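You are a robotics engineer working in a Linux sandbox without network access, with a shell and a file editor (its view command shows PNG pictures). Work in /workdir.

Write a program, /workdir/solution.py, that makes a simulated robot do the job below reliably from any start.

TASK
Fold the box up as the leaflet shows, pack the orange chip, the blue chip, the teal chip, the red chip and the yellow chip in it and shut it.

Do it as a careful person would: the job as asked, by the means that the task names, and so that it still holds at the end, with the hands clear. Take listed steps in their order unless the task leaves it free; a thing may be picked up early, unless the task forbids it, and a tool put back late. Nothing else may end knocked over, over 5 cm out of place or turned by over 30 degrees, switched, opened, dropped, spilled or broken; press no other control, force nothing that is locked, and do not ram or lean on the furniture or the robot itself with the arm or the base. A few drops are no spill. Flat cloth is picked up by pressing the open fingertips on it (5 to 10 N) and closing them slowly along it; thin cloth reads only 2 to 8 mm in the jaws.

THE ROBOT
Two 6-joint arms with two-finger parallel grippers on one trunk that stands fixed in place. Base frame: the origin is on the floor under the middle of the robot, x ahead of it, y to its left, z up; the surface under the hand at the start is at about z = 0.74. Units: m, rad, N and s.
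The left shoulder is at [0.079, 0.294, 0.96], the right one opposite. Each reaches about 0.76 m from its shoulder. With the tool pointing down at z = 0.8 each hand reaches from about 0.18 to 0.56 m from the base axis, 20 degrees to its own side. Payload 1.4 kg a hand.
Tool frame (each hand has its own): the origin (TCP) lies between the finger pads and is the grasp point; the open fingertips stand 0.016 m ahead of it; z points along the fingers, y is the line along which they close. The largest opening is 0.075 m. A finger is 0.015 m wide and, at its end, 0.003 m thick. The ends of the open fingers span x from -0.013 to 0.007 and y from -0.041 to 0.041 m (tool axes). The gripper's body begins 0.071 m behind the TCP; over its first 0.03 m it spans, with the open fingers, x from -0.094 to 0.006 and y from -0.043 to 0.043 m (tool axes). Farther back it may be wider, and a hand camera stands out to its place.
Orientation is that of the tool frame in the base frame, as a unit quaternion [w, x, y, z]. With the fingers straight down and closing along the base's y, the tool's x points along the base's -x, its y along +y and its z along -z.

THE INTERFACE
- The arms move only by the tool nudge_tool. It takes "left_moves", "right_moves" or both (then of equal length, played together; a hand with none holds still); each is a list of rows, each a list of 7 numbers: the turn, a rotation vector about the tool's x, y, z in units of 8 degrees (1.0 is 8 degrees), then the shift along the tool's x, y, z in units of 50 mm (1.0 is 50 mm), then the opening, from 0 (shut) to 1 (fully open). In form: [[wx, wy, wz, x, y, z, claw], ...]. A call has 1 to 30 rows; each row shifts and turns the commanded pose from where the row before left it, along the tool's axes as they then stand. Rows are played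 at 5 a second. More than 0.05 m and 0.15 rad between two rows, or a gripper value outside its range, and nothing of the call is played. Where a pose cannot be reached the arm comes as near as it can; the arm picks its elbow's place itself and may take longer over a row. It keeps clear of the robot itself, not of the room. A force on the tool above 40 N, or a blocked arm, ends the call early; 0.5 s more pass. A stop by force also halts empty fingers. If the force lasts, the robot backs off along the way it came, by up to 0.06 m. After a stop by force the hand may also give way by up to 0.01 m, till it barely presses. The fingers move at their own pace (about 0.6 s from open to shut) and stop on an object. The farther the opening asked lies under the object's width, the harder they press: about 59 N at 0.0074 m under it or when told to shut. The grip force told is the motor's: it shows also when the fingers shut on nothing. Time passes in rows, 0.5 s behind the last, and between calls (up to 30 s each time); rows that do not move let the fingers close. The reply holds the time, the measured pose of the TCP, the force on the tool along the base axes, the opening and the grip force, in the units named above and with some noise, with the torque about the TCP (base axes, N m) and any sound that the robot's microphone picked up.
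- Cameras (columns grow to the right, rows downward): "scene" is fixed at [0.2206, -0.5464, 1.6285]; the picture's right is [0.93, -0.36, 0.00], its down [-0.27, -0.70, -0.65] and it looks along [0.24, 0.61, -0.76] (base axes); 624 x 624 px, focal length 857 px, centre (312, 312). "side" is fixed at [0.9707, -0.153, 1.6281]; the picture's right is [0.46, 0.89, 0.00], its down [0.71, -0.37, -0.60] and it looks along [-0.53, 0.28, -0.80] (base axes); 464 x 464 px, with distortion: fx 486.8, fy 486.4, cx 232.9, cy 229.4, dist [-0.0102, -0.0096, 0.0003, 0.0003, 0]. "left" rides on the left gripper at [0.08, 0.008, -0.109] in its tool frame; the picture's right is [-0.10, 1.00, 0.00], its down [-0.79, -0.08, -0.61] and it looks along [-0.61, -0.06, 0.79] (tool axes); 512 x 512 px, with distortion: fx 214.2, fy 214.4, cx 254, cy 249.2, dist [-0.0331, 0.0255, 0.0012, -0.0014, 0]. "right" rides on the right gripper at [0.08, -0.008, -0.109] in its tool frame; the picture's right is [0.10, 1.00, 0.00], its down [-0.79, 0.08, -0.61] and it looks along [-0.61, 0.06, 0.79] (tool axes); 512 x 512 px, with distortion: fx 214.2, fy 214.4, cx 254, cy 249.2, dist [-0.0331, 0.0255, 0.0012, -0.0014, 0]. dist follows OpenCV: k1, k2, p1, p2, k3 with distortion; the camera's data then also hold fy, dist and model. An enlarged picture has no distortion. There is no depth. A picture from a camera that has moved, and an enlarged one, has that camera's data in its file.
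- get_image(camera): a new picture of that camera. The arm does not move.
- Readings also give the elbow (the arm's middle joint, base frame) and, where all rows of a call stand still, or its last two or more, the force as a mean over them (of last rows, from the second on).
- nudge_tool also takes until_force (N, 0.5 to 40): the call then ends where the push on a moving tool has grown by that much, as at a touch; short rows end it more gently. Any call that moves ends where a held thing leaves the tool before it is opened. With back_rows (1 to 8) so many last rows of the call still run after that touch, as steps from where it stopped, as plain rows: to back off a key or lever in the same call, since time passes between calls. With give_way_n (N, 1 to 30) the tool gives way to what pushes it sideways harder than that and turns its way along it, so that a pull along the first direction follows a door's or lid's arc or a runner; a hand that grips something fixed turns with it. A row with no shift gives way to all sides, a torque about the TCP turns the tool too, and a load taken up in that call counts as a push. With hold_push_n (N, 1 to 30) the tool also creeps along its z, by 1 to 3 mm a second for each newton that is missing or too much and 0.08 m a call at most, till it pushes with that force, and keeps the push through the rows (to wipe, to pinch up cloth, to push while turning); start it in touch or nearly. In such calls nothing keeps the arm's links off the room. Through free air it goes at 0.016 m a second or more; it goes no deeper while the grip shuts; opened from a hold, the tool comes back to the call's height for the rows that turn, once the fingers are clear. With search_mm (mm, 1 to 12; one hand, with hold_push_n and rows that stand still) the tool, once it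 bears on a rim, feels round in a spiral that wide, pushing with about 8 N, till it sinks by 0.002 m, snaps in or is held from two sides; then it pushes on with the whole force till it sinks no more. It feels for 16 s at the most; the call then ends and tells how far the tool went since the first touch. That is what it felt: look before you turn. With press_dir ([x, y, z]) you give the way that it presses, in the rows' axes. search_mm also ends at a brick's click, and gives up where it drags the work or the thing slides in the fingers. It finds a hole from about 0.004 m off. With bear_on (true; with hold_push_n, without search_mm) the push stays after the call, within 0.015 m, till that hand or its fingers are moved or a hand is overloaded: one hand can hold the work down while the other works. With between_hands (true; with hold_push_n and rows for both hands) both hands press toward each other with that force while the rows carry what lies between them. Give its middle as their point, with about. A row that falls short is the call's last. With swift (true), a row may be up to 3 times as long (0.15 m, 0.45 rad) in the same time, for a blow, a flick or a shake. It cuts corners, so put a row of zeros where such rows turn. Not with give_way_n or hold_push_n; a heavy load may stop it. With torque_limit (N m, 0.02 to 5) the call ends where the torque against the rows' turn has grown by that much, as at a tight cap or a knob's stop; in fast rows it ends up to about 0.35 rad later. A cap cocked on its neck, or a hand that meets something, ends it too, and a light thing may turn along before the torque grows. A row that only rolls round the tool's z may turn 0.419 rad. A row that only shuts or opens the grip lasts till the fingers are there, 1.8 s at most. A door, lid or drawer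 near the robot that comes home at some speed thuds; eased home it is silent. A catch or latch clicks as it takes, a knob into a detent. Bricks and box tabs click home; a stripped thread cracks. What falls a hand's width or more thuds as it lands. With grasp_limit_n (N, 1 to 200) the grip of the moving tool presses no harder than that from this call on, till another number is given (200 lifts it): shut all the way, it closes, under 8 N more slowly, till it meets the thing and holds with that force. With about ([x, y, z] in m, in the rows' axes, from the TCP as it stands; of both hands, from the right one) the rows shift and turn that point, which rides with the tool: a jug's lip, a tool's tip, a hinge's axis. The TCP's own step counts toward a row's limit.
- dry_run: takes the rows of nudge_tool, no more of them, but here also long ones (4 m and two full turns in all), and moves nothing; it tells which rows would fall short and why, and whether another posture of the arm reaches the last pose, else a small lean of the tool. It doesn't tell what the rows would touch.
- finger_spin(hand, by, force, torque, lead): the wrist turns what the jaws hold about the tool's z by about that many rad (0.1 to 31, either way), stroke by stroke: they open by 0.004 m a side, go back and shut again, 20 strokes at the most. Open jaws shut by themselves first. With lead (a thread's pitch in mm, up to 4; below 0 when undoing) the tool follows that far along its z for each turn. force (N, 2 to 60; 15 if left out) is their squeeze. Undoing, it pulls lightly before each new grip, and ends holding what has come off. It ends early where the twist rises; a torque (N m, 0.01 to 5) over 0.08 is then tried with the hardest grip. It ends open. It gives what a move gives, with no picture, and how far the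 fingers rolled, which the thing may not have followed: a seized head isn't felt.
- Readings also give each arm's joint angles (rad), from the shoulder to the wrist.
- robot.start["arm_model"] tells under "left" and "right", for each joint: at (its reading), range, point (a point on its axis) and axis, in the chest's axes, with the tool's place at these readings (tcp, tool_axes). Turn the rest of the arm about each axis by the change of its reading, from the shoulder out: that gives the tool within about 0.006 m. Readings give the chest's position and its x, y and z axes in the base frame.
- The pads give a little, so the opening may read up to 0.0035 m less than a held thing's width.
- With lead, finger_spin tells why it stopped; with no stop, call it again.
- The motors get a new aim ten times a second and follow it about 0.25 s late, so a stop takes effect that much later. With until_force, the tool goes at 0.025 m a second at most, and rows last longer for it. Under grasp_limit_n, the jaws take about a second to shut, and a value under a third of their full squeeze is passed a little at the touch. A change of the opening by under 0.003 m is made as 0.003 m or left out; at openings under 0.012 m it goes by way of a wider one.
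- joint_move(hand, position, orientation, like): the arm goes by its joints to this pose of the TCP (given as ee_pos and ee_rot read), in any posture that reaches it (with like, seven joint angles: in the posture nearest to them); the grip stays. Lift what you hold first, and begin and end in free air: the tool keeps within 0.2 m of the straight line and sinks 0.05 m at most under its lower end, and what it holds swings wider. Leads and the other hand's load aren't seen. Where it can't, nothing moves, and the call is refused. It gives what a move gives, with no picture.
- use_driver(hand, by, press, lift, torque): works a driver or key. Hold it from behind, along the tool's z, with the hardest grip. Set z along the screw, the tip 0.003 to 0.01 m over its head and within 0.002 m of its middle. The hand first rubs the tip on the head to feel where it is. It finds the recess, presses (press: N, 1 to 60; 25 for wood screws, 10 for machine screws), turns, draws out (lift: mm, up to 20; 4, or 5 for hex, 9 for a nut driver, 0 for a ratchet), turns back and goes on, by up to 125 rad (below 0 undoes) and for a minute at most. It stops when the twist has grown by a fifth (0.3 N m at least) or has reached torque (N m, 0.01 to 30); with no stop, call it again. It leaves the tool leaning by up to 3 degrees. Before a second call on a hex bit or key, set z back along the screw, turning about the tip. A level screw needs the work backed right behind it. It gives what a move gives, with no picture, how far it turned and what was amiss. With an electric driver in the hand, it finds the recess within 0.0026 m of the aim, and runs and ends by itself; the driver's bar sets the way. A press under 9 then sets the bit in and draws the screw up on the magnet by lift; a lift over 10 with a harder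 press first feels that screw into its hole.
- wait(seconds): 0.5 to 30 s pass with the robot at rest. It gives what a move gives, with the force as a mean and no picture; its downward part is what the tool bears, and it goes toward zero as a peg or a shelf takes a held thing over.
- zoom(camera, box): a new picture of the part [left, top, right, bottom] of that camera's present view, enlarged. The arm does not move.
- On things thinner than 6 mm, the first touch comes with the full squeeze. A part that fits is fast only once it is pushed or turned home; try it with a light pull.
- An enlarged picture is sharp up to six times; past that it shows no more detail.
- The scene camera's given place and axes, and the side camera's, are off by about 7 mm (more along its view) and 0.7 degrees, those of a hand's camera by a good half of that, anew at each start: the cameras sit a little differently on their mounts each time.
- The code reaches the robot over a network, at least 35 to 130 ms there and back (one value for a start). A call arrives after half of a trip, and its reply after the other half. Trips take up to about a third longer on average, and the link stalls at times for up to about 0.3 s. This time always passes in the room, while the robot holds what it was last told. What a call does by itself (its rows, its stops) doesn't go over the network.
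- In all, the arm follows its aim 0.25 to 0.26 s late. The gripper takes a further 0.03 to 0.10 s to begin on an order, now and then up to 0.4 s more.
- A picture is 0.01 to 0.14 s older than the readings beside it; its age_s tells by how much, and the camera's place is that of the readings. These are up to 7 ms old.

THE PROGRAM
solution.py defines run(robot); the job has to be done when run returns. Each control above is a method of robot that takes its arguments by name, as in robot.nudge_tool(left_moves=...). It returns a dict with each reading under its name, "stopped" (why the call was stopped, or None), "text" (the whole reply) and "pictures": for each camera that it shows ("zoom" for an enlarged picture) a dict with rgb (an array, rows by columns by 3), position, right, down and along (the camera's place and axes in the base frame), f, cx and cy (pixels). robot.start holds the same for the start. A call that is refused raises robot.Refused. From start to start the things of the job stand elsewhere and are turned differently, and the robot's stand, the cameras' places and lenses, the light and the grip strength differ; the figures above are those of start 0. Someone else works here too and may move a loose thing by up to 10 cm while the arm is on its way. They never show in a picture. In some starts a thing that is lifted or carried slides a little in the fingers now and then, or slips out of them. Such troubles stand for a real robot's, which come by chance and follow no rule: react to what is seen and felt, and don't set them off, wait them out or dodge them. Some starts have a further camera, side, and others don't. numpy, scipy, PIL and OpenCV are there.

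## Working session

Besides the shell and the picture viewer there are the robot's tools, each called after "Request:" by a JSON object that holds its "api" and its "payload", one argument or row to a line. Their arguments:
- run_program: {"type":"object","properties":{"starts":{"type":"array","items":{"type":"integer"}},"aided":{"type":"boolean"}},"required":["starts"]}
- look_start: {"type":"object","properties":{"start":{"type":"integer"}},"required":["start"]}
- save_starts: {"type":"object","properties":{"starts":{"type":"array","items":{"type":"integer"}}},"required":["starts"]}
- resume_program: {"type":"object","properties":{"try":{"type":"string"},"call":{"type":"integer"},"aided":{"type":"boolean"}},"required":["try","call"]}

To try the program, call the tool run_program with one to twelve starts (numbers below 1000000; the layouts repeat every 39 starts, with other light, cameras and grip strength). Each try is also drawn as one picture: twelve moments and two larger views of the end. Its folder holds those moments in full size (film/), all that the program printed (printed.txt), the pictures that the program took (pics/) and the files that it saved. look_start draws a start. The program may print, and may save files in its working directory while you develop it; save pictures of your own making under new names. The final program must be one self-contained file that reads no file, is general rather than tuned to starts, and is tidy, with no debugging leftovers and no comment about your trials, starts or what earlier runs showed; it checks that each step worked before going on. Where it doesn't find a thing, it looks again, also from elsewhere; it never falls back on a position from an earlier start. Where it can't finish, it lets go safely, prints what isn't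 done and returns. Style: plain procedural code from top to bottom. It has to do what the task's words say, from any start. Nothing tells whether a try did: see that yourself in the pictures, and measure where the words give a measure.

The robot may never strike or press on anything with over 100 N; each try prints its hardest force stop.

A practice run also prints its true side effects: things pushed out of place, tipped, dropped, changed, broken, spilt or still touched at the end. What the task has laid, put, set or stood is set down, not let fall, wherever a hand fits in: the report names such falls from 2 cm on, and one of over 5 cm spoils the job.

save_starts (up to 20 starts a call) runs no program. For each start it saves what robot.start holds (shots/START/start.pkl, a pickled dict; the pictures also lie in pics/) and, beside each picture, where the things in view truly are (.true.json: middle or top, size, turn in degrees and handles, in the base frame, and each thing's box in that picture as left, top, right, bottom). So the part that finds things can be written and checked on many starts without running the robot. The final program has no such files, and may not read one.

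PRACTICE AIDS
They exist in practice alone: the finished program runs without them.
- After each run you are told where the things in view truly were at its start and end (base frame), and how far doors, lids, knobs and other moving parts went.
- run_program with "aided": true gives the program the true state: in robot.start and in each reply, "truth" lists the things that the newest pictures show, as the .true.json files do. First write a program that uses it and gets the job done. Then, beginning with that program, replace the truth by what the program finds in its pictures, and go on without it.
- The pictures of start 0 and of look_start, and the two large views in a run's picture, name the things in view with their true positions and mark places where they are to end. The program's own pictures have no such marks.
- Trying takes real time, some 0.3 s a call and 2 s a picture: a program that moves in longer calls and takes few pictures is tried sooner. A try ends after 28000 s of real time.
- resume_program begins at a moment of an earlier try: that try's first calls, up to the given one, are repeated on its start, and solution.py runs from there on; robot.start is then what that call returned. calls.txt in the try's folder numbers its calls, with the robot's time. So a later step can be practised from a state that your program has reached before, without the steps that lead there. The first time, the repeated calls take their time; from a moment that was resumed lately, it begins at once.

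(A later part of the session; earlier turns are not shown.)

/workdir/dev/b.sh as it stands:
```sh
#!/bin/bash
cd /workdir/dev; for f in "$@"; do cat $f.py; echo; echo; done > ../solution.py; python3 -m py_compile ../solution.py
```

```bash
cd /workdir/src; cat e_pack.py y_truth.py z_dev.py x1.py b.sh
```

```text
# ---------------------------------------------------------------- packing

# Where the chips go on the box's floor, in their order: the back row first, then the front row.
SPOTS = {"orange": (-0.044, 0.034), "blue": (0.044, 0.034), "teal": (0, 0.034), "red": (-0.033, -0.022), "yellow": (0.033, -0.022)}


def chip_grip(point, heading, dz=0.0):
    """The right hand's pose for a chip whose underside has its middle at point."""
    return tip_at(point + (0.006 + dz) * UP, tool_axes(heading, D(far_pitch(point, 36))), (0.003, 0, TIP))


def in_box(point, border=0.0):
    x, y, _ = apply(inverse(BOX["pose"]), point)
    return abs(x) < 0.095 - border and abs(y) < 0.064 - border


def make_room():
    """Push the first two chips apart by opening the jaws between them."""
    T = chip_grip(apply(BOX["pose"], (*SPOTS["teal"], CARD / 2)), yaw_of(BOX["pose"]) + math.pi / 2)
    hover("right", T, 0.02, 0.062)
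    settle("right", lifted(T, 0.025))
    move("right", [T] * 2)
    move("right", [T] * 6, np.linspace(0.02, 0.057, 6))
    hover("right", T, 0.05, 0.062)


def put_chip(colour, chip):
    point = apply(chip, (0, 0, -CHIP[1]))
    headings = sorted((yaw_of(chip) + k * math.pi / 2 for k in range(4)), key=lambda a: -math.cos(a - radial("right", point) - 0.2))
    rise("right", 0.062)
    heading = next((a for a in headings[:3] if can_go("right", [chip_grip(point, a, 0.06), chip_grip(point, a, -0.003)])), None)
    if heading is None:
        raise Stuck(f"the {colour} chip is out of reach")
    T = chip_grip(point, heading)
    hover("right", T, 0.07, 0.062)
    settle("right", lifted(T, 0.025))
    move("right", [T] * 2)
    move("right", [T] * 4, 0, grasp_limit_n=200)
    if abs(read_gap("right") - CHIP[0]) > 0.005:
        raise Blocked("the fingers missed the chip")
    inside = in_box(point)
    move("right", lifted(T, TABLE + (0.054 if inside else 0.036) - point[2]), step=0.008, holding=True)
    # The chip travels low, and rises only to cross the front wall.
    T = chip_grip(apply(BOX["pose"], (*SPOTS[colour], CARD / 2)), yaw_of(BOX["pose"]) + math.pi / 2, 0.0005)
    if not inside:
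        ahead = shifted(T, BOX["pose"][:3, 1] * (-0.125 - SPOTS[colour][1]))
        move("right", lifted(ahead, 0.033), holding=True)
        settle("right", lifted(ahead, 0.051), holding=True)
    settle("right", lifted(T, 0.05), holding=True)
    settle("right", lifted(T, 0.02), holding=True)
    move("right", [T] * 3, holding=True)
    move("right", [T] * 3, 0.055)
    hover("right", T, None, 0.062)


def pack(colour):
    for _ in range(4):
        if colour == "teal":
            attempt(make_room)
        attempt(put_chip, colour, find_chip(colour))
        look(hand="right")
        if packed(colour):
            return
    raise Stuck(f"the {colour} chip is not in the box")


# ---------------------------------------------------------------- shutting

def lower_lid():
    """The left hand raises the back wall and lowers the lid; the right fences the box and tucks the flap inside."""
    pose, gap = BOX["pose"], 0.07
    presser, corner, ahead = (0.004, -gap / 2 - 0.002, TIP), (-0.005, 0, TIP), pose[:3, 1]

    def on_lid(back, lid, along=0.06, lean=32):
        face = panel_frames(pose, {"back wall": back, "lid": lid})["lid"]
        point = (apply(face, (0, 0.114 + along, -CARD / 2)) if back + lid >= 90
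                 else apply(face, (0, 0.2422, -CARD / 2)) - (0.128 - along) * UP)
        return tip_at(point, tool_axes(yaw_of(pose), D(28), -D(lean)), presser)

    def in_front(y, z, pitch=41):
        return pose @ tip_at(np.array([0, y, z]), tool_axes(math.pi / 2, D(pitch)), corner)

    def on_flap(lid, flap, along):
        face = panel_frames(np.eye(4), {"back wall": 90, "lid": lid, "flap": flap})["flap"]
        return in_front(*apply(face, (0, 0.2422 + along, -CARD / 2))[1:])

    hover("right", in_front(-0.088, 0.035, 50), 0.06, 0.062)
    settle("right", in_front(-0.078, 0.035, 50))
    move("right", in_front(-0.07, 0.035, 50))
    # A lid that is bent already is pushed next to its crease, or its wings would come down on the ears.
    back, lid, flap = (BOX["angles"][name] for name in ("back wall", "lid", "flap"))
    back, lid, along = (back + lid, 0, 0.1) if lid < 15 else (back, min(lid, 56), 0.006)
    behind = shifted(on_lid(back, lid, along), ahead * 0.015)
    move("left", lifted(behind, 0.04), gap)
    settle("left", behind)
    move("left", [on_lid(a, lid, along) for a in np.linspace(back, 90, 8)])
    move("left", [on_lid(90, lid + 4 * t, along + (0.06 - along) * t) for t in (0.3, 0.6, 1, 1)])
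    for along in (0.024, 0.019, 0.029):
        move("left", [on_lid(90, a, lean=32 if a < 50 else 35) for a in (10, 18, 26, 34, 42, 50, 56, 62, 66, 66) if a > lid + 4])
        move("right", [in_front(-0.095, 0.055, 48), in_front(-0.095, 0.09)])
        settle("right", on_flap(65, flap - 18, along))
        keys = [(65, flap, 0), (65, (flap + 95) / 2, 2), (66, 95, 4), (67, 114, 5), (71, 114, 5), (71, 114, 5)]
        move("right", [on_flap(a, b, along) for a, b, _ in keys], load=[(-force * ahead, corner) for *_, force in keys], step=0.006)
        move("left", [on_lid(90, a, lean=30) for a in (69, 72, 75, 78, 78, 78)], load=[(force * UP, presser) for force in (3, 5, 8, 12, 12, 12)])
        if apply(inverse(pose) @ true_pose("left"), presser)[2] < 0.0625:
            break
        lid = 60
        move("left", [on_lid(90, 66, lean=35)] * 2)
    else:
        raise Blocked("the flap does not go in")
    move("right", [in_front(-0.075, 0.066), in_front(-0.1, 0.07)])
    move("left", [on_lid(90, a, lean=25) for a in (82, 86, 90, 90)], load=(10 * UP, presser))
    wait(20)
    move("left", [shifted(on_lid(90, 90, lean=25), z * (UP + ahead / 2)) for z in (0, 0.005, 0.01, 0.02, 0.03, 0.05, 0.08)])


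def shut():
    for _ in range(3):
        attempt(lower_lid)
        park("left")
        look("back wall", "lid", hand="right")
        if BOX["angles"]["back wall"] > 80 and BOX["angles"]["lid"] > 84:
            return
    raise Stuck("the lid does not stay shut")


# ---------------------------------------------------------------- the job

# Where the box is put for each step, so that the hands reach it: x, y, its turn in degrees, and the room it needs in front.
FOR_SIDES = (0.375, 0.4, -45, 0.17)
FOR_FRONT_EARS = (0.4, 0.28, 22, 0.19)
FOR_FRONT_WALL = (0.345, 0.235, 22, 0.135)
FOR_RIGHT_WING = (0.35, 0.228, 18, 0.075)
FOR_LEFT_WING = (0.35, 0.245, -28, 0.075)
FOR_BACK_WALL = (0.39, 0.25, 0, 0.075)
FOR_PACKING = (0.365, 0.19, -27, 0.072)


def clear_of_board(station):
    """The station's pose, swung about the left shoulder as far as it takes to keep off the chips' board."""
    x, y, degrees, room = station
    front = [(across, -ahead, 0) for across in np.linspace(-0.1, 0.1, 11) for ahead in (room, room - 0.03)]
    poses = [hinge(SHOULDER["left"], UP, D(swing)) @ flat_pose(x, y, D(degrees)) for swing in range(25)]
    return next((pose for pose in poses if not on_board(apply(pose, front))), poses[-1])


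def fold_sides():
    if max(BOX["angles"]["left side"], BOX["angles"]["right side"]) < 76:
        name, station = first_side()
        bring(station, 0.025, how=slide)
        curl(name, 0.045, 79, 150, station)
    station = clear_of_board(FOR_SIDES)
    bring(station)
    curl(min(("left side", "right side"), key=BOX["angles"].get), 0.045, 79, 150, station)


def fold_ears():
    for end, station in (("back", FOR_SIDES), ("front", FOR_FRONT_EARS)):
        station = clear_of_board(station)
        bring(station)
        fold_ear(f"right {end} ear", station)
        fold_ear(f"left {end} ear", station)
    for name in ("right side", "left side"):
        attempt(square_up, name)
        look(name)


def crease_top():
    curl("wall top", 0.0483, 62, 135, clear_of_board(FOR_FRONT_EARS))


def fold_front_wall():
    fold_front(clear_of_board(FOR_FRONT_WALL))


def crease_lid():
    curl("right wing", 0.037, 85, 146, clear_of_board(FOR_RIGHT_WING))
    curl("left wing", 0.037, 85, 146, clear_of_board(FOR_LEFT_WING))
    # The flap is left short of square: its spring against the inner wall is what holds the lid shut.
    curl("flap", 0.0366, 55, 112, clear_of_board(FOR_BACK_WALL))


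def fold_back_wall():
    raise_back(clear_of_board(FOR_BACK_WALL))


def ready_to_pack():
    bring(clear_of_board(FOR_PACKING))
    park("left", 0.16)
    look(hand="right")


def persist(step, *args):
    """Run a step; where a move between its checked parts is stopped, clear the hands and take the step up again."""
    for _ in range(3):
        try:
            return step(*args)
        except Blocked:
            clear_hands()
    return step(*args)


def clear_hands():
    for hand in ("right", "left"):
        attempt(let_go, hand)
        attempt(park, hand, 0.16)


def run(robot):
    wake(robot)
    steps = [("find the blank", calibrate), ("find the chips", find_board), ("fold the sides", fold_sides), ("fold the ears", fold_ears),
             ("crease the wall top", crease_top), ("fold the front wall", fold_front_wall),
             ("crease the wings and the flap", crease_lid), ("raise the back wall", fold_back_wall),
             ("put the box ready", ready_to_pack), *[(f"pack the {colour} chip", pack, colour) for colour in SPOTS], ("shut the lid", shut)]
    for done, (_, step, *args) in enumerate(steps):
        try:
            do_step(_, persist, step, *args)
        except (Stuck, Blocked, robot.Refused) as trouble:
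            print(f"Stopped: {trouble}. Not done: {', '.join(name for name, *_ in steps[done:])}.")
            break
    else:
        print("The box is folded, packed and shut.")
    clear_hands()
CHIP = (0.05, 0.008)
STOP_AT = None
exec("".join(open("/workdir/dev/see.py").readlines()).replace("NAMES = list(PANELS)", "").replace('name == "base"', "False").replace("SLOTS if", "[] if").replace(
    "    return cam, hit.sum(), ok.sum()", "    return cam, hit.sum(), J[hit].T @ J[hit] / 6").replace("return cam, 0, 0", "return cam, 0, None"))
def find_blank():
    NOW["robot"].get_image(camera="scene"); BOX["pose"] = DEV["pose"]; NOW["blank"] = (.0003, .0003, .002)
def camera_on_blank(view):
    keep_view(view, "cal")
    k = 214 / view["f"]; small = dict(view, rgb=cv2.resize(view["rgb"], None, fx=k, fy=k, interpolation=cv2.INTER_AREA), f=214, cx=view["cx"] * k, cy=view["cy"] * k)
    cam, hit, info = fit_flat(small, view["pose"], BOX["pose"])
    cam, hit, info = fit_flat(view, cam, BOX["pose"], (5, 3, 2))
    return (inverse(BOX["pose"]) @ cam, info + np.eye(6)) if hit > 110 else None
def update_box(view, names):
    call = DEV["calls"]; truth = DEV["truth"]
    for n in names:
        for cam in ("side", "scene"):
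            if DEV["when"].get(n, 0) < call and cam in NOW["robot"].start["pictures"]:
                p = NOW["robot"].start["pictures"][cam]; c = apply(inverse(camera_pose(p)), apply(panel_frames(DEV["pose"], BOX["angles"])[n], np.r_[PANELS[n][3].mean(0), 0])); u, v = np.clip(project(p, c), 25, len(p["rgb"]) - 25)
                NOW["robot"].zoom(camera=cam, box=[int(u - 22), int(v - 22), int(u + 22), int(v + 22)])
    DEV["truth"] = truth; keep_view(view, "look", names=names)
    moved = inverse(BOX["pose"]) @ DEV["pose"]
    BOX["pose"] = DEV["pose"]; BOX["angles"].update(DEV["ang"])
    log(DEV["calls"], DEV.pop("last", ""), [f"{n} {BOX['angles'][n]:.0f}" + "?" * (DEV["when"].get(n, 0) < call) for n in names], "at", DEV["pose"][:2, 3], round(math.degrees(yaw_of(DEV["pose"]))),
        *(("moved", (moved[:2, 3] * 1000).round()) if np.linalg.norm(moved[:2, 3]) > .003 else ()), f"tilt {DEV['tilt']}" if DEV["tilt"] else "", brief(BOX["angles"]) if len(names) != 1 and names else "")
def find_chip(colour):
    t = DEV[colour + " chip"]; rise("right", .062)
    keep_view(view_from_above("right", np.array(t["centre"]), .09), "chip", colour=colour); t = DEV[colour + " chip"]
    return flat_pose(*t["centre"][:2], D(t["yaw"]), t["centre"][2])
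def packed(colour):
    p = apply(inverse(BOX["pose"]), DEV[colour + " chip"]["centre"]); log("   ", colour, (p * 1000).round()); return abs(p[0]) < .07 and abs(p[1]) < .045
BOARD = {}
def on_board(points):
    return bool((abs(apply(inverse(BOX["board"][0]), points)[:, :2]) < BOX["board"][1]).all(1).any())
def find_board():
    keep_view(view_from_above("right", np.array([.42, -.08, .76]), .24), "board"); park("right")
    (x, y), size, a = cv2.minAreaRect(np.float32([DEV[c + " chip"]["centre"][:2] for c in SPOTS]))
    BOX["board"] = flat_pose(x, y, D(a)), np.array(size) / 2 + .053
# ---------------------------------------------------------------- dev hooks
import glob, os, pickle, sys, traceback
DEV = dict(calls=0, truth=[], ang={}, n=0, resume=None)
def log(*a):
    with open("log.txt", "a") as f: print(*a, file=f)
TRUE_NAME = {n: "box " + n.replace("flap", "lid flap").replace(" wing", " lid wing") for n in NAMES[1:]}
def absorb(r):
    if not isinstance(r, dict) or not r.get("truth"): return
    DEV["truth"] = r["truth"]
    for t in r["truth"]:
        for n, tn in TRUE_NAME.items():
            if t["name"] == tn: DEV["ang"][n] = t["now"]; DEV.setdefault("when", {})[n] = DEV["calls"]
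        if t["name"] == "box": DEV["pose"] = flat_pose(*t["centre"][:2], D(t["yaw"])); DEV["tilt"] = t["tilt"]
        if t["name"].endswith("chip"): DEV[t["name"]] = t
class Spy:
    def __init__(self, robot): self.r = robot; self.start = robot.start; self.Refused = robot.Refused
    def __getattr__(self, k):
        def call(**kw):
            DEV["calls"] += 1; r = getattr(self.r, k)(**kw); absorb(r)
            if k == "joint_move": log("   sync", DEV["calls"], kw["hand"], "was off", (twist_of(inverse(ARMS[kw["hand"]]["aim"]) @ read_pose(kw["hand"])) * [57, 57, 57, 1e3, 1e3, 1e3]).round(1), r["stopped"] or ""); DEV["time"] = r["time"]
            if k == "nudge_tool":
                DEV["time"] = r["time"]
                note = " ".join(l for l in r["text"].split("\n") if l and not re.match(r"(stops so|time|left_|right_|chest|truth|\w+ joints allow)", l))
                if note: log("   >", DEV["calls"], note[:DEV.get("long", 400 if "held" in note else 70)])
            if k == "wait": DEV["time"] = r["time"]
            return r
        return call
def keep_view(view, kind, **more):
    DEV["n"] += 1; os.makedirs("views", exist_ok=True)
    pickle.dump(dict(view={k: v for k, v in view.items() if k != "planes"}, kind=kind, before=dict(pose=BOX["pose"], angles=dict(BOX["angles"])), truth=DEV["truth"],
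                     true_pose=DEV.get("pose"), true_angles=dict(DEV["ang"]), when=dict(DEV.get("when", {})), call=DEV["calls"], **more), open(f"views/{DEV['calls']:04d}.pkl", "wb"))
def brief(ang): return " ".join(f"{''.join(w[0] for w in n.split()) if ' ' in n else n}={a:.0f}" for n, a in ang.items() if abs(a) > 1.5)
def save_state():
    pics = {k: dict(p, rgb=np.zeros((len(p["rgb"]), 1, 3), np.uint8)) for k, p in NOW["robot"].start["pictures"].items()}
    pickle.dump(dict(ARMS=ARMS, BOX=BOX, DEV=DEV, NOW={k: v for k, v in NOW.items() if k != "robot"}, name=DEV["step"], pictures=pics), open(f"state_{DEV['calls']:04d}.pkl", "wb"))
_look = look
def look(*a, **k):
    r = _look(*a, **k); save_state(); return r
def do_step(name, step, *args):
    if DEV["resume"]:
        if DEV["resume"] != name: return
        DEV["resume"] = None
    if STOP_AT == name: raise Stuck("dev stop")
    DEV["step"] = name; save_state()
    log(f"== {name} @call {DEV['calls']} t={DEV.get('time')} level", *[round(a["level"] * 1000, 1) for a in ARMS.values()])
    try: step(*args)
    except Exception:
        log(traceback.format_exc()[-500:]); raise
_wake = wake
def wake(robot):
    spy = Spy(robot); absorb(robot.start); NOW["robot"] = spy
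    if robot.start["time"] == 0: _wake(spy)
    if robot.start["time"] > 0:
        states = [pickle.load(open(f, "rb")) for f in sorted(glob.glob("/workdir/runs/*_start" + os.getcwd().split("start")[-1] + "/state_*.pkl"))[::-1][:400]]
        s = min((s for s in states if s["DEV"].get("time")), key=lambda s: abs(s["DEV"]["time"] - robot.start["time"]))
        ARMS.update(s["ARMS"]); BOX.update(s["BOX"]); DEV.update(s["DEV"], resume=s["name"]); NOW.update(s["NOW"]); spy.start = dict(robot.start, pictures=s["pictures"])
        for a in ARMS.values(): a.setdefault("level", 0.0); a.setdefault("unsure", True)
        log("resume dt", robot.start["time"] - s["DEV"]["time"])
        if abs(s["DEV"]["time"] - robot.start["time"]) > 1.5:
            log("inexact resume"); r = robot.start; NOW["reply"] = r
            for h, a in ARMS.items():
                a.update(aim=read_pose(h), gap=min(read_gap(h), OPEN), trim=a["bias"]); spy.joint_move(hand=h, position=r[h + "_ee_pos"], orientation=r[h + "_ee_rot"], like=r[h + "_joint angles"])
            absorb(r); BOX["pose"] = DEV["pose"]; BOX["angles"].update(DEV["ang"])
def keep(rgb):
    DEV["shown"] = DEV.get("shown", 0) + 1; cv2.imwrite(f"s{DEV['shown']:02d}.png", rgb[..., ::-1])
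def show(hand, box=(130, 90, 380, 340)): keep(NOW["robot"].zoom(camera=hand, box=list(box))["pictures"]["zoom"]["rgb"])
def spring(h):
    q = ik(h, read_pose(h)); T, J = fk(h, q); tau = (q - ik(h, ARMS[h]["aim"]) + ARMS[h]["bias"]) / SOFT
    p = apply(T, (0, 0, TIP)); M = np.array([np.r_[np.cross(a, p - o), a] for o, a in J]); w = np.array([1, 1, 1, 5, 5, 5.])
    return np.linalg.lstsq(np.r_[M * w[:, None], np.c_[np.zeros((3, 3)), np.eye(3) * 3]], np.r_[tau * w, 0, 0, 0], rcond=None)[0][:3]
def tell(tag, h, name, *names):
    C = crease_frame(name, DEV["pose"]); T = inverse(C) @ true_pose(h); g = read_gap(h); tips = sorted((apply(T, (.004, k * g / 2, TIP)) * 1000 for k in (1, -1)), key=lambda p: p[0])
    log("  ", tag, "I", tips[0].round(1), "O", tips[1][::2].round(1), "psi", round(math.degrees(math.atan2(T[0, 2], -T[2, 2]))), "F", (C[:3, :3].T @ spring(h)).round(), "box", (DEV["pose"][:2, 3] * 1000).round(), round(NOW["reply"][h + "_contact_force"][2]), "G", round(read_grip(h)), f"g{g*1000:.1f}", *[DEV["ang"].get(n) for n in (name, *names)], f"tilt{DEV['tilt']}" if DEV["tilt"] else "")
_attempt = attempt
def attempt(step, *args, **options):
    def traced(*a, **k):
        try: return step(*a, **k)
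        except Blocked as e:
            log("   BLOCKED", step.__name__, str(e)[:90], [f.lineno for f in traceback.extract_tb(e.__traceback__)][1:3]); raise
    r = _attempt(traced, *args, **options); DEV["last"] = step.__name__ + ("" if r is None else f":{r}"); return r
_fit_arms = fit_arms
def fit_arms(sightings):
    e = _fit_arms(sightings)
    if len(sightings) > 16 and sightings[-1][0] == "left":
        log("cal", "".join(s[0][0] for s in sightings), e.round().astype(int).tolist())
        for h, a in ARMS.items(): log("  ", h, np.degrees(a["offsets"]).round(1), (a["shift"][:2, 3] * 1000).round(), (twist_of(inverse(a["told_mount"]) @ a["mount"]) * [57, 57, 57, 1e3, 1e3, 1e3]).round(1))
    return e
def peek(tag, names=("back wall", "lid", "flap", "right wing", "left wing"), cams=("side", "scene"), half=0.13, kept=True):
    for cam in cams:
        if cam in NOW["robot"].start["pictures"]:
            p = NOW["robot"].start["pictures"][cam]; c = apply(inverse(camera_pose(p)), apply(DEV["pose"], (0, 0.01, .04))); u, v = project(p, c); h = half * p["f"] / c[2]; n = len(p["rgb"])
            u, v = np.clip((u, v), h, n - h); rgb = NOW["robot"].zoom(camera=cam, box=[int(u - h), int(v - h), int(u + h), int(v + h)])["pictures"]["zoom"]["rgb"].copy()
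            if kept: cv2.putText(rgb, str(tag), (4, 24), 0, .9, (255, 255, 0), 2); keep(rgb); kept = False
    call = DEV["calls"] - len(cams)
    log("  ", tag, *[f"{n[0]}{n.split()[-1][0]}={DEV['ang'].get(n)}" + "?" * (DEV["when"].get(n, 0) <= call) for n in names], "box", (DEV["pose"][:2, 3] * 1000).round(), round(math.degrees(yaw_of(DEV["pose"]))), f"tilt{DEV['tilt']}" if DEV["tilt"] else "",
        *[x for h in ARMS for x in (h[0], (apply(inverse(DEV["pose"]) @ true_pose(h), (0, 0, TIP)) * 1000).round(), (DEV["pose"][:3, :3].T @ spring(h)).round())])
_move = move
def move(hand, *a, **k):
    try: return _move(hand, *a, **k)
    finally:
        f = sys._getframe(1)
        if f.f_code.co_name == "lower_lid" and DEV.get("shown", 0) < 26 and f.f_lineno - lower_lid.__code__.co_firstlineno > 28:
            peek(f.f_lineno - lower_lid.__code__.co_firstlineno); log("      presser z", round(1000 * apply(inverse(BOX["pose"]) @ true_pose("left"), (.004, -.037, TIP))[2], 1))
def run(robot):
    wake(robot); DEV["step"] = DEV["resume"]
    attempt(lower_lid); wait(5); peek("end")
#!/bin/bash
cd /workdir/src; for f in "$@"; do cat ${f}*.py; echo; echo; done > ../solution.py; python3 -m py_compile ../solution.py
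```

```bash
cd /workdir/dev; cat lib.py t1.py t2.py l.sh vm.py; cat see.py
```

```text
import glob,pickle,time,sys,os
for f in ("a_geom","b_arm","c_cam","c_see","c_zchip"):
    if os.path.exists(f"/workdir/src/{f}.py"): exec(compile(open(f"/workdir/src/{f}.py").read(),f,"exec"))
cv2.setNumThreads(1)
def load(f):
    d=pickle.load(open(f,'rb')); return d
def draw(view,pose,angles,fits=None,k=2,cam=None):
    im=cv2.resize(view["rgb"],None,fx=k,fy=k,interpolation=cv2.INTER_CUBIC); v=dict(view,pose=view["pose"] if cam is None else cam)
    p,a,s=edge_points(pose,angles,v["pose"][:3,3]); uv=pixels(v,p,a)[0]
    for i in np.flatnonzero(s):
        if abs(uv[i]).max()<2000: cv2.circle(im,tuple(np.int32((uv[i]+.5)*k)),1,(0,255,0) if fits is None or fits[i] else (255,0,0),-1)
    return im
def mont(ims,cols,out="/tmp/m.png",size=None):
    if size: ims=[cv2.resize(i,(size,size),interpolation=cv2.INTER_AREA) for i in ims]
    ims=ims+[ims[0]*0]*(-len(ims)%cols); cv2.imwrite(out,np.vstack([np.hstack(ims[i:i+cols]) for i in range(0,len(ims),cols)])[...,::-1])
def ab(n): return ''.join(w[0] for w in n.split()) if ' ' in n else n
exec(open('/workdir/dev/lib.py').read())
ims=[]
for f in sys.argv[1:]:
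    d=load(f); t=time.time(); v=prepare(d["view"]); t1=time.time()
    r=fit_box(v,d["before"]["pose"],d["before"]["angles"],d["names"]); t2=time.time()
    e=inverse(d["true_pose"])@r["pose"]
    print(f[-22:],round(t1-t,2),round(t2-t1,2),round(v["faint"],3),(e[:2,3]*1000).round(1),round(math.degrees(yaw_of(e)),1),r["fits"].sum(),r["seen"].sum(),[(ab(n),round(r["angles"][n]),round(d["true_angles"].get(n,0))) for n in NAMES[1:] if n in d["names"] or abs(r["angles"][n]-d["true_angles"].get(n,0))>3])
    ims.append(draw(v,r["pose"],r["angles"],r["fits"],cam=r["camera"])[:800])
ims=[cv2.resize(i,(768,600),interpolation=cv2.INTER_AREA) for i in ims]; mont(ims,2)
exec(open('/workdir/dev/lib.py').read())
from multiprocessing import Pool
def one(f):
    d=load(f)
    if d["kind"]!="look": return None
    t=time.time(); v=prepare(d["view"]); r=fit_box(v,d["before"]["pose"],d["before"]["angles"],d["names"])
    if r is None: return (f,None)
    e=inverse(d["true_pose"])@r["pose"]; ta={**d["before"]["angles"],**d["true_angles"]}
    return dict(f=f,hand=v["hand"],xy=(r["pose"]-d["true_pose"])[:2,3]*1000,yaw=math.degrees(yaw_of(e)),fit=r["fits"].sum(),seen=r["seen"].sum(),t=time.time()-t,
      named=[(ab(n),r["angles"][n],ta[n],d["when"].get(n,0)>=d["call"]-8) for n in d["names"]],
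      other=[(ab(n),round(r["angles"][n]),round(ta[n])) for n in NAMES[1:] if n not in d["names"] and abs(r["angles"][n]-ta[n])>7 and d["when"].get(n,0)>=d["call"]-8])
fs=[f for r in sys.argv[1:] for f in sorted(glob.glob(f"/workdir/runs/{r}/views/*.pkl"))]
with Pool(2) as p: res=[r for r in p.map(one,fs,4) if r]
pickle.dump(res,open('/tmp/res.pkl','wb')); bad=0
for r in res:
    if isinstance(r,tuple): print(r); continue
    if np.linalg.norm(r["xy"])>4.5 or abs(r["yaw"])>1.5 or any(abs(a-b)>5 and ok for n,a,b,ok in r["named"]):
        bad+=1
        if bad<40: print(r["f"][14:-4].replace("views/",""),r["hand"][0],r["xy"].round(1),round(r["yaw"],1),r["fit"],r["seen"],[(n,round(a),round(b)) for n,a,b,ok in r["named"] if ok],r["other"])
res=[r for r in res if isinstance(r,dict)]; print("bad",bad,"of",len(res),"other",sum(bool(r["other"]) for r in res),"time",np.mean([r["t"] for r in res]).round(2),"fit share",np.percentile([r["fit"]/r["seen"] for r in res],[1,5,50]).round(2))
for run in sorted({r["f"].split("/")[3] for r in res}):
    s=[run]
    for h in ("left","right"):
        q=np.array([[*r["xy"],r["yaw"]] for r in res if run+"/" in r["f"] and r["hand"]==h])
        if len(q): s+=[h[0],np.median(q,0).round(1),(1.48*np.median(abs(q-np.median(q,0)),0)).round(1)]
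    print(*s)
by={}
for r in res:
    for n,a,b,ok in r["named"]:
        if ok: by.setdefault(n[1:] if n[0] in "lr" and n!="lid" else n,[]).append(a-b)
print({n:(round(float(np.median(e)),1),round(float(np.percentile(np.abs(e),90)),1)) for n,e in by.items()})
#!/bin/bash
# compact log of a run dir
python3 - "$@" <<'P'
import sys,re
for d in sys.argv[1:]:
    print("#####",d); out=[]
    for l in open(d+"/log.txt"):
        l=l.rstrip()
        m=re.match(r"(\d+) (\w*)(:\w+)? \[(.*?)\] at \[(.*?)\] (-?\d+)( moved \[.*?\])?( tilt \S+)?(.*)",l)
        if m:
            n=re.sub(r"[' ]","",re.sub(r"(\w)\w+ ",r"\1",m[4]))
            out.append(f"{m[2][:5]}{'+' if m[3]==':True' else ''}({n}{' mv'+re.sub(r'[. ]+',' ',m[7][7:]) if m[7] else ''}{m[8] or ''})")
        elif l.startswith("=="): out.append("\n"+l)
        elif l.startswith("   sync"): pass
        elif re.match(r"\s+(File|~|\^|try:|raise|Traceback)",l): pass
        else: out.append("{"+re.sub(r"\s+"," ",l.strip())[:int(__import__('os').environ.get('W',110))]+"}")
    print(" ".join(out)[:int(__import__('os').environ.get('N',5000))]); print(open(d+"/printed.txt").read()[-300:])
P
import sys,pickle,cv2,numpy as np
# vm.py cols size files... -> /tmp/m.png montage of dumped views
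cols,size=int(sys.argv[1]),int(sys.argv[2]); ims=[]
for f in sys.argv[3:]:
    d=pickle.load(open(f,'rb')); im=cv2.resize(d['view']['rgb'],(size,size),interpolation=cv2.INTER_AREA); cv2.putText(im,f.split('start')[-1].replace('/views/',':')[:-4],(2,14),0,.5,(255,255,0),1); ims.append(im)
ims+=[ims[0]*0]*(-len(ims)%cols)
cv2.imwrite('/tmp/m.png',np.vstack([np.hstack(ims[i:i+cols]) for i in range(0,len(ims),cols)])[...,::-1])
def outline_samples(spacing=0.004):
    """Points along the cut edges and creases of every panel: (panel, x, y, outward x, outward y, is a crease)."""
    names, out = list(PANELS), []
    for k, (name, (parent, point, axis, poly)) in enumerate(PANELS.items()):
        lines = [(point, axis)] if parent else []
        kids = [(p, a, q) for par, p, a, q in PANELS.values() if par == name]
        for ring in [poly] + (SLOTS if name == "base" else []):
            for a, b in zip(ring, np.roll(ring, -1, 0)):
                length = np.linalg.norm(b - a)
                along = (b - a) / length
                n = int(length / spacing + 0.3)
                for t in (np.arange(n) + 0.5) / max(n, 1):
                    p = a + (b - a) * t
                    fold = -1
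                    for j, other in enumerate(names):
                        par, pt, ax, q = PANELS[other]
                        if par and (other == name or par == name) and abs(along @ ax[:2]) > 0.99:
                            d = p - pt[:2]
                            if abs(d[0] * ax[1] - d[1] * ax[0]) < 0.0005 and abs(cv2.pointPolygonTest(np.float32(q * 1000), tuple(p * 1000), True)) < 0.6:
                                fold = j
                    out.append((k, *p, along[1], -along[0], fold))
    return np.array(out)


SAMPLES = outline_samples()
NAMES = list(PANELS)
CHAIN = np.zeros((len(NAMES), len(NAMES)), bool)
for _k, _name in enumerate(NAMES):
    if PANELS[_name][0]:
        CHAIN[_k] = CHAIN[NAMES.index(PANELS[_name][0])]
        CHAIN[_k, _k] = True


def colour_planes(pic):
    """Log brightness and two log colour ratios of a picture."""
    if "planes" not in pic:
        g = np.log(cv2.GaussianBlur(pic["rgb"].astype(np.float32), (0, 0), 0.7) + 8)
        pic["planes"] = np.dstack([g.mean(2), g[..., 2] - g[..., 0], g[..., 1] - g[..., 0]])
    return pic["planes"]


def inside(poly, pts):
    x, y = pts[:, :1], pts[:, 1:2]
    (x0, y0), (x1, y1) = poly.T, np.roll(poly, -1, 0).T
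    cross = ((y0 > y) != (y1 > y)) & (x < (x1 - x0) * (y - y0) / (y1 - y0 + 1e-12) + x0)
    return cross.sum(1) % 2 == 1


def sample_grid(img, uv):
    return cv2.remap(img, uv[..., 0].astype(np.float32), uv[..., 1].astype(np.float32), cv2.INTER_LINEAR, borderMode=cv2.BORDER_REPLICATE)


def fit_flat(pic, cam, box, ranges=(28, 20, 14, 9, 6, 4, 3, 2), prior=(0.1, 0.02)):
    """Camera pose that lays the flat blank's outline on the picture."""
    s = SAMPLES[SAMPLES[:, 5] < 0]
    pts = apply(box, np.c_[s[:, 1:3], np.full(len(s), CARD / 2)])
    out = np.c_[s[:, 3:5], np.zeros(len(s))] @ box[:3, :3].T
    probe = s[:, 1:3] + 0.008 * s[:, 3:5]
    free = ~np.any([inside(p[3], probe) for p in PANELS.values()], 0)
    planes, size, cam0 = colour_planes(pic), pic["rgb"].shape[0], cam
    for reach in ranges:
        c = apply(inverse(cam), pts)
        uv = project(pic, c)
        side = np.cross(UP, out) @ cam[:3, :3]
        t = project(pic, c + 0.001 * side) - uv
        n = np.c_[t[:, 1], -t[:, 0]] / (np.linalg.norm(t, axis=1, keepdims=True) + 1e-9)
        n *= np.sign(np.sum(n * (project(pic, c + 0.001 * out @ cam[:3, :3]) - uv), 1))[:, None]
        ok = (c[:, 2] > 0.03) & (uv.min(1) > 4) & (uv.max(1) < size - 5) & (free | (reach <= 3))
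        if ok.sum() < 20:
            return cam, 0, 0
        c, uv, n = c[ok], uv[ok], n[ok]
        w = 3 if reach > 6 else 1
        steps = np.arange(-reach - w, reach + w + 0.1, 0.5)
        prof = sample_grid(planes, uv[:, None] + steps[None, :, None] * n[:, None])
        k = 2 * w
        cum = np.cumsum(prof, 1)
        inner = (cum[:, k:-k] - prof[:, k:-k] - np.concatenate([np.zeros_like(cum[:, :1]), cum[:, :-2 * k - 1]], 1)) / k
        outer = (cum[:, 2 * k:] - cum[:, k:-k]) / k
        d = inner - outer
        level = np.percentile(planes[::4, ::4, 0], 70)
        score = np.clip(d[..., 1], 0, .35) + (0.5 * np.clip(d[..., 0], 0, .6) if reach <= 6 else 0)
        score = score + 0.02 * (d[..., 1] + d[..., 0])
        score *= inner[..., 0] > level - 0.6
        if reach > 6:
            score *= outer[..., 0] > level - 0.8
        score *= np.exp(-0.5 * (steps[k:-k] / (1.5 * reach)) ** 2)
        best = score.argmax(1)
        off, top = steps[k:-k][best], score.max(1)
        good = top > 0.08
        J = np.stack([np.sum(n * (project(pic, c + 1e-5 * v) - uv), 1) / 1e-5 for v in np.eye(3)], 1)
        J = np.c_[np.cross(J, c), -J]
        x = np.zeros(6)
        e0 = inverse(cam0) @ cam
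        e0 = np.r_[turn_of(e0[:3, :3]), e0[:3, 3]]
        P = np.diag(1 / np.repeat(prior, 3) ** 2)
        for scale in (1, 0.6, 0.4, 0.3, 0.25):
            sig = max(scale * reach, 0.6)
            wt = good / (1 + ((off - J @ x) / sig) ** 2) ** 2 / (2 * sig) ** 2
            x = np.linalg.solve(J.T @ (J * wt[:, None]) + P, J.T @ (wt * off) - P @ e0)
        cam = cam @ frame(turn(x[:3]), x[3:])
    hit = good & (abs(off - J @ x) < 1.0)
    return cam, hit.sum(), ok.sum()
```

```bash
cd /workdir/runs; export OMP_NUM_THREADS=1; time python3 ../dev/t2.py '094*' '088*' 2>&1 | cut -c1-170; ls -d 0[789]*/views | xargs -I{} sh -c 'echo -n "{} $(ls {} | wc -l); "'
```

```text
094_start17/0190 l [0.5 1.2] 0.0 430 499 [('ls', 18, 9)] []
094_start17/0483 l [1.8 1.8] 0.2 431 556 [('fw', 89, 90), ('wt', 76, 70), ('iw', 109, 107)] []
094_start17/0496 l [2.3 0.5] -0.2 472 580 [('fw', 89, 89), ('wt', 88, 86), ('iw', 106, 93)] []
094_start17/0518 l [ 1.7 -0.2] -0.1 522 661 [('rw', 92, 38)] [('rfe', 78, 90)]
094_start17/0650 l [0.9 2.6] -0.0 336 433 [('lw', 107, 91)] []
094_start17/0898 r [1.1 1.9] 0.1 476 785 [('bw', 44, 58), ('lid', 54, 53)] [('iw', 103, 92), ('flap', 76, 30), ('rfe', 103, 90), ('rw', 99, 90), ('lfe', 101, 90), ('lw', 
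094_start17/0938 r [1.7 0.4] 0.4 420 731 [('bw', 54, 87), ('lid', 39, 56)] [('iw', 103, 92), ('flap', 31, -20), ('lfe', 102, 90), ('lw', 96, 88)]
094_start17/0956 r [0.8 0. ] 0.1 435 721 [('bw', 53, 62), ('lid', 56, 57)] [('iw', 101, 91), ('flap', -32, -19), ('lfe', 102, 90), ('lw', 77, 87)]
094_start29/0111 l [ -2.2 -14.4] -0.1 128 362 [] []
094_start29/0158 l [0.6 1.5] 0.3 324 426 [('ls', 108, 85)] []
094_start29/0460 l [2.  0.7] 0.7 369 550 [('fw', 90, 90), ('wt', 75, 70), ('iw', 107, 108)] []
094_start29/0473 l [1.1 0.2] 0.3 472 582 [('fw', 89, 89), ('wt', 86, 84), ('iw', 108, 95)] []
094_start29/0484 l [-2.   3.7] -0.3 459 674 [('rw', 32, 0)] []
094_start29/0493 l [-1.3  4.6] 0.2 458 647 [('rw', 28, 5)] []
094_start29/0503 l [-2.5  3.5] 0.0 490 682 [('rw', 95, 28)] []
094_start6/0109 l [ 103.7 -114. ] -1.7 76 396 [] []
094_start6/0170 l [1.8 1.2] 0.3 303 441 [('rs', 108, 85)] []
094_start6/0491 l [1.  1.3] 0.2 453 544 [('fw', 90, 90), ('wt', 87, 70), ('iw', 96, 107)] []
094_start6/0502 l [1.6 0.3] 0.1 493 569 [('fw', 89, 89), ('wt', 86, 81), ('iw', 108, 98)] []
094_start6/0511 l [1.7 1.8] -0.2 433 487 [('rw', 14, 7)] [('rfe', 77, 90)]
094_start6/0581 l [1.3 4.4] 0.3 324 393 [('lw', 23, 20)] []
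094_start6/0591 l [1.1 4.9] -0.6 342 395 [('lw', 40, 41)] []
094_start6/0877 r [0.9 3.2] 0.0 452 715 [('bw', 43, 58), ('lid', 55, 52)] [('wt', 92, 82), ('flap', 77, 29), ('rw', 76, 87), ('lw', 79, 87)]
094_start6/0957 r [0.8 2.2] -0.1 573 770 [('bw', 53, 87), ('lid', 52, 55)] [('iw', 107, 95), ('rfe', 100, 90), ('lfe', 100, 90)]
094_start9/0221 l [-1.4  3.7] 0.0 390 479 [('ls', 22, 16)] []
094_start9/0512 l [0.5 0.6] 0.3 413 539 [('fw', 89, 89), ('wt', 89, 81), ('iw', 97, 98)] []
094_start9/0521 l [ 1.  -0.3] -0.1 429 567 [('fw', 89, 89), ('wt', 88, 82), ('iw', 106, 97)] []
094_start9/0530 l [1.2 3.2] 0.7 434 640 [('rw', 20, 5)] []
094_start9/0674 l [-2.3  1.8] -0.3 467 673 [('flap', 27, 19)] []
094_start9/0698 l [-0.1  0.7] 0.3 447 729 [('bw', 21, 35), ('lid', 24, 0)] [('flap', 74, 63), ('lfe', 82, 90)]
094_start9/0865 r [1.2 2.7] -0.1 510 775 [('bw', 48, 57), ('lid', 56, 53)] [('wt', 92, 83), ('iw', 104, 96), ('flap', 68, 27), ('lw', 78, 89)]
094_start9/0905 r [-0.1  0.8] -0.2 508 772 [('bw', 55, 86), ('lid', 53, 55)] [('iw', 105, 95), ('flap', 32, -16)]
094_start9/0923 r [0.5 2.8] 0.4 518 746 [('bw', 54, 60), ('lid', 55, 57)] [('wt', 93, 85), ('rfe', 98, 90), ('rw', 76, 85), ('lbe', 90, 105)]
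088_start0/0111 l [-107.   -79.6] -2.0 83 281 [] []
088_start23/0110 l [122.6 -59.2] -4.0 60 382 [] []
088_start23/0523 r [1.6 4.3] -0.1 413 622 [('fw', 0, 0)] []
088_start23/0578 r [1.4 5.1] 0.1 356 541 [('fw', 46, 45)] []
088_start23/0628 l [ 1.6 -0.5] -0.1 457 572 [('fw', 36, 22), ('wt', 73, 88), ('iw', 4, 2)] []
088_start23/0632 r [1.  5.2] -0.2 466 617 [('fw', 23, 22)] []
bad 48 of 406 other 75 time 0.51 fit share [0.36 0.67 0.79]
088_start0 l [ 0.1 -1.1 -0.1] [0.6 0.6 0.2]
088_start23 l [1.1 0.  0. ] [0.4 0.7 0.2] r [ 1.4  5.1 -0.1] [0.3 0.2 0.1]
088_start29 l [-1.2  0.6  0.1] [1.1 0.7 0.4] r [ 0.8  1.3 -0.3] [0.4 1.4 0.3]
088_start38 l [-0.1  0.5 -0. ] [0.6 0.6 0.3]
094_start17 l [1.5 0.1 0.1] [0.7 1.  0.4] r [1.4 1.1 0.1] [0.8 1.1 0.1]
094_start29 l [-1.2  1.2  0.1] [1.3 0.9 0.3] r [ 1.9  1.5 -0.6] [1.7 0.8 0.3]
094_start6 l [ 1.3  1.2 -0.2] [0.6 0.8 0.4] r [ 0.8  2.5 -0.3] [0.7 0.6 0.3]
094_start9 l [0.1 2.  0. ] [1.3 1.3 0.3] r [0.7 2.5 0. ] [0.7 0.7 0.4]
{'s': (0.3, 2.3), 'be': (-0.6, 1.1), 'fe': (0.9, 1.3), 'wt': (1.9, 5.9), 'fw': (-0.1, 1.5), 'iw': (3.8, 12.2), 'w': (0.8, 8.5), 'flap': (-0.5, 4.3), 'bw': (-8.9, 32.3), '
078_start12/views 40; 079_start12/views 91; 079_start35/views 71; 079_start4/views 68; 079_start9/views 116; 081_start35/views 1; 082_start12/views 6; 083_start12/views 10; 084_start12/views 15; 085_start35/views 2; 086_start35/views 1; 088_start0/views 46; 088_start23/views 74; 088_start29/views 109; 088_start38/views 71; 089_start29/views 4; 090_start29/views 5; 091_start29/views 24; 092_start29/views 15; 094_start17/views 97; 094_start29/views 92; 094_start6/views 96; 094_start9/views 96; 095_start9/views 3; 
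real	1m44.141s
user	3m20.634s
sys	0m4.423s
```

```bash
cd /workdir/runs; python3 ../dev/vm.py 4 380 094_start17/views/{0190,0518,0650}.pkl 094_start29/views/{0158,0484,0503}.pkl 094_start9/views/{0530,0698}.pkl $(ls 088_start29/views/*.pkl | sed -n '36p;42p;62p;72p')
```

```text
(no output)
```

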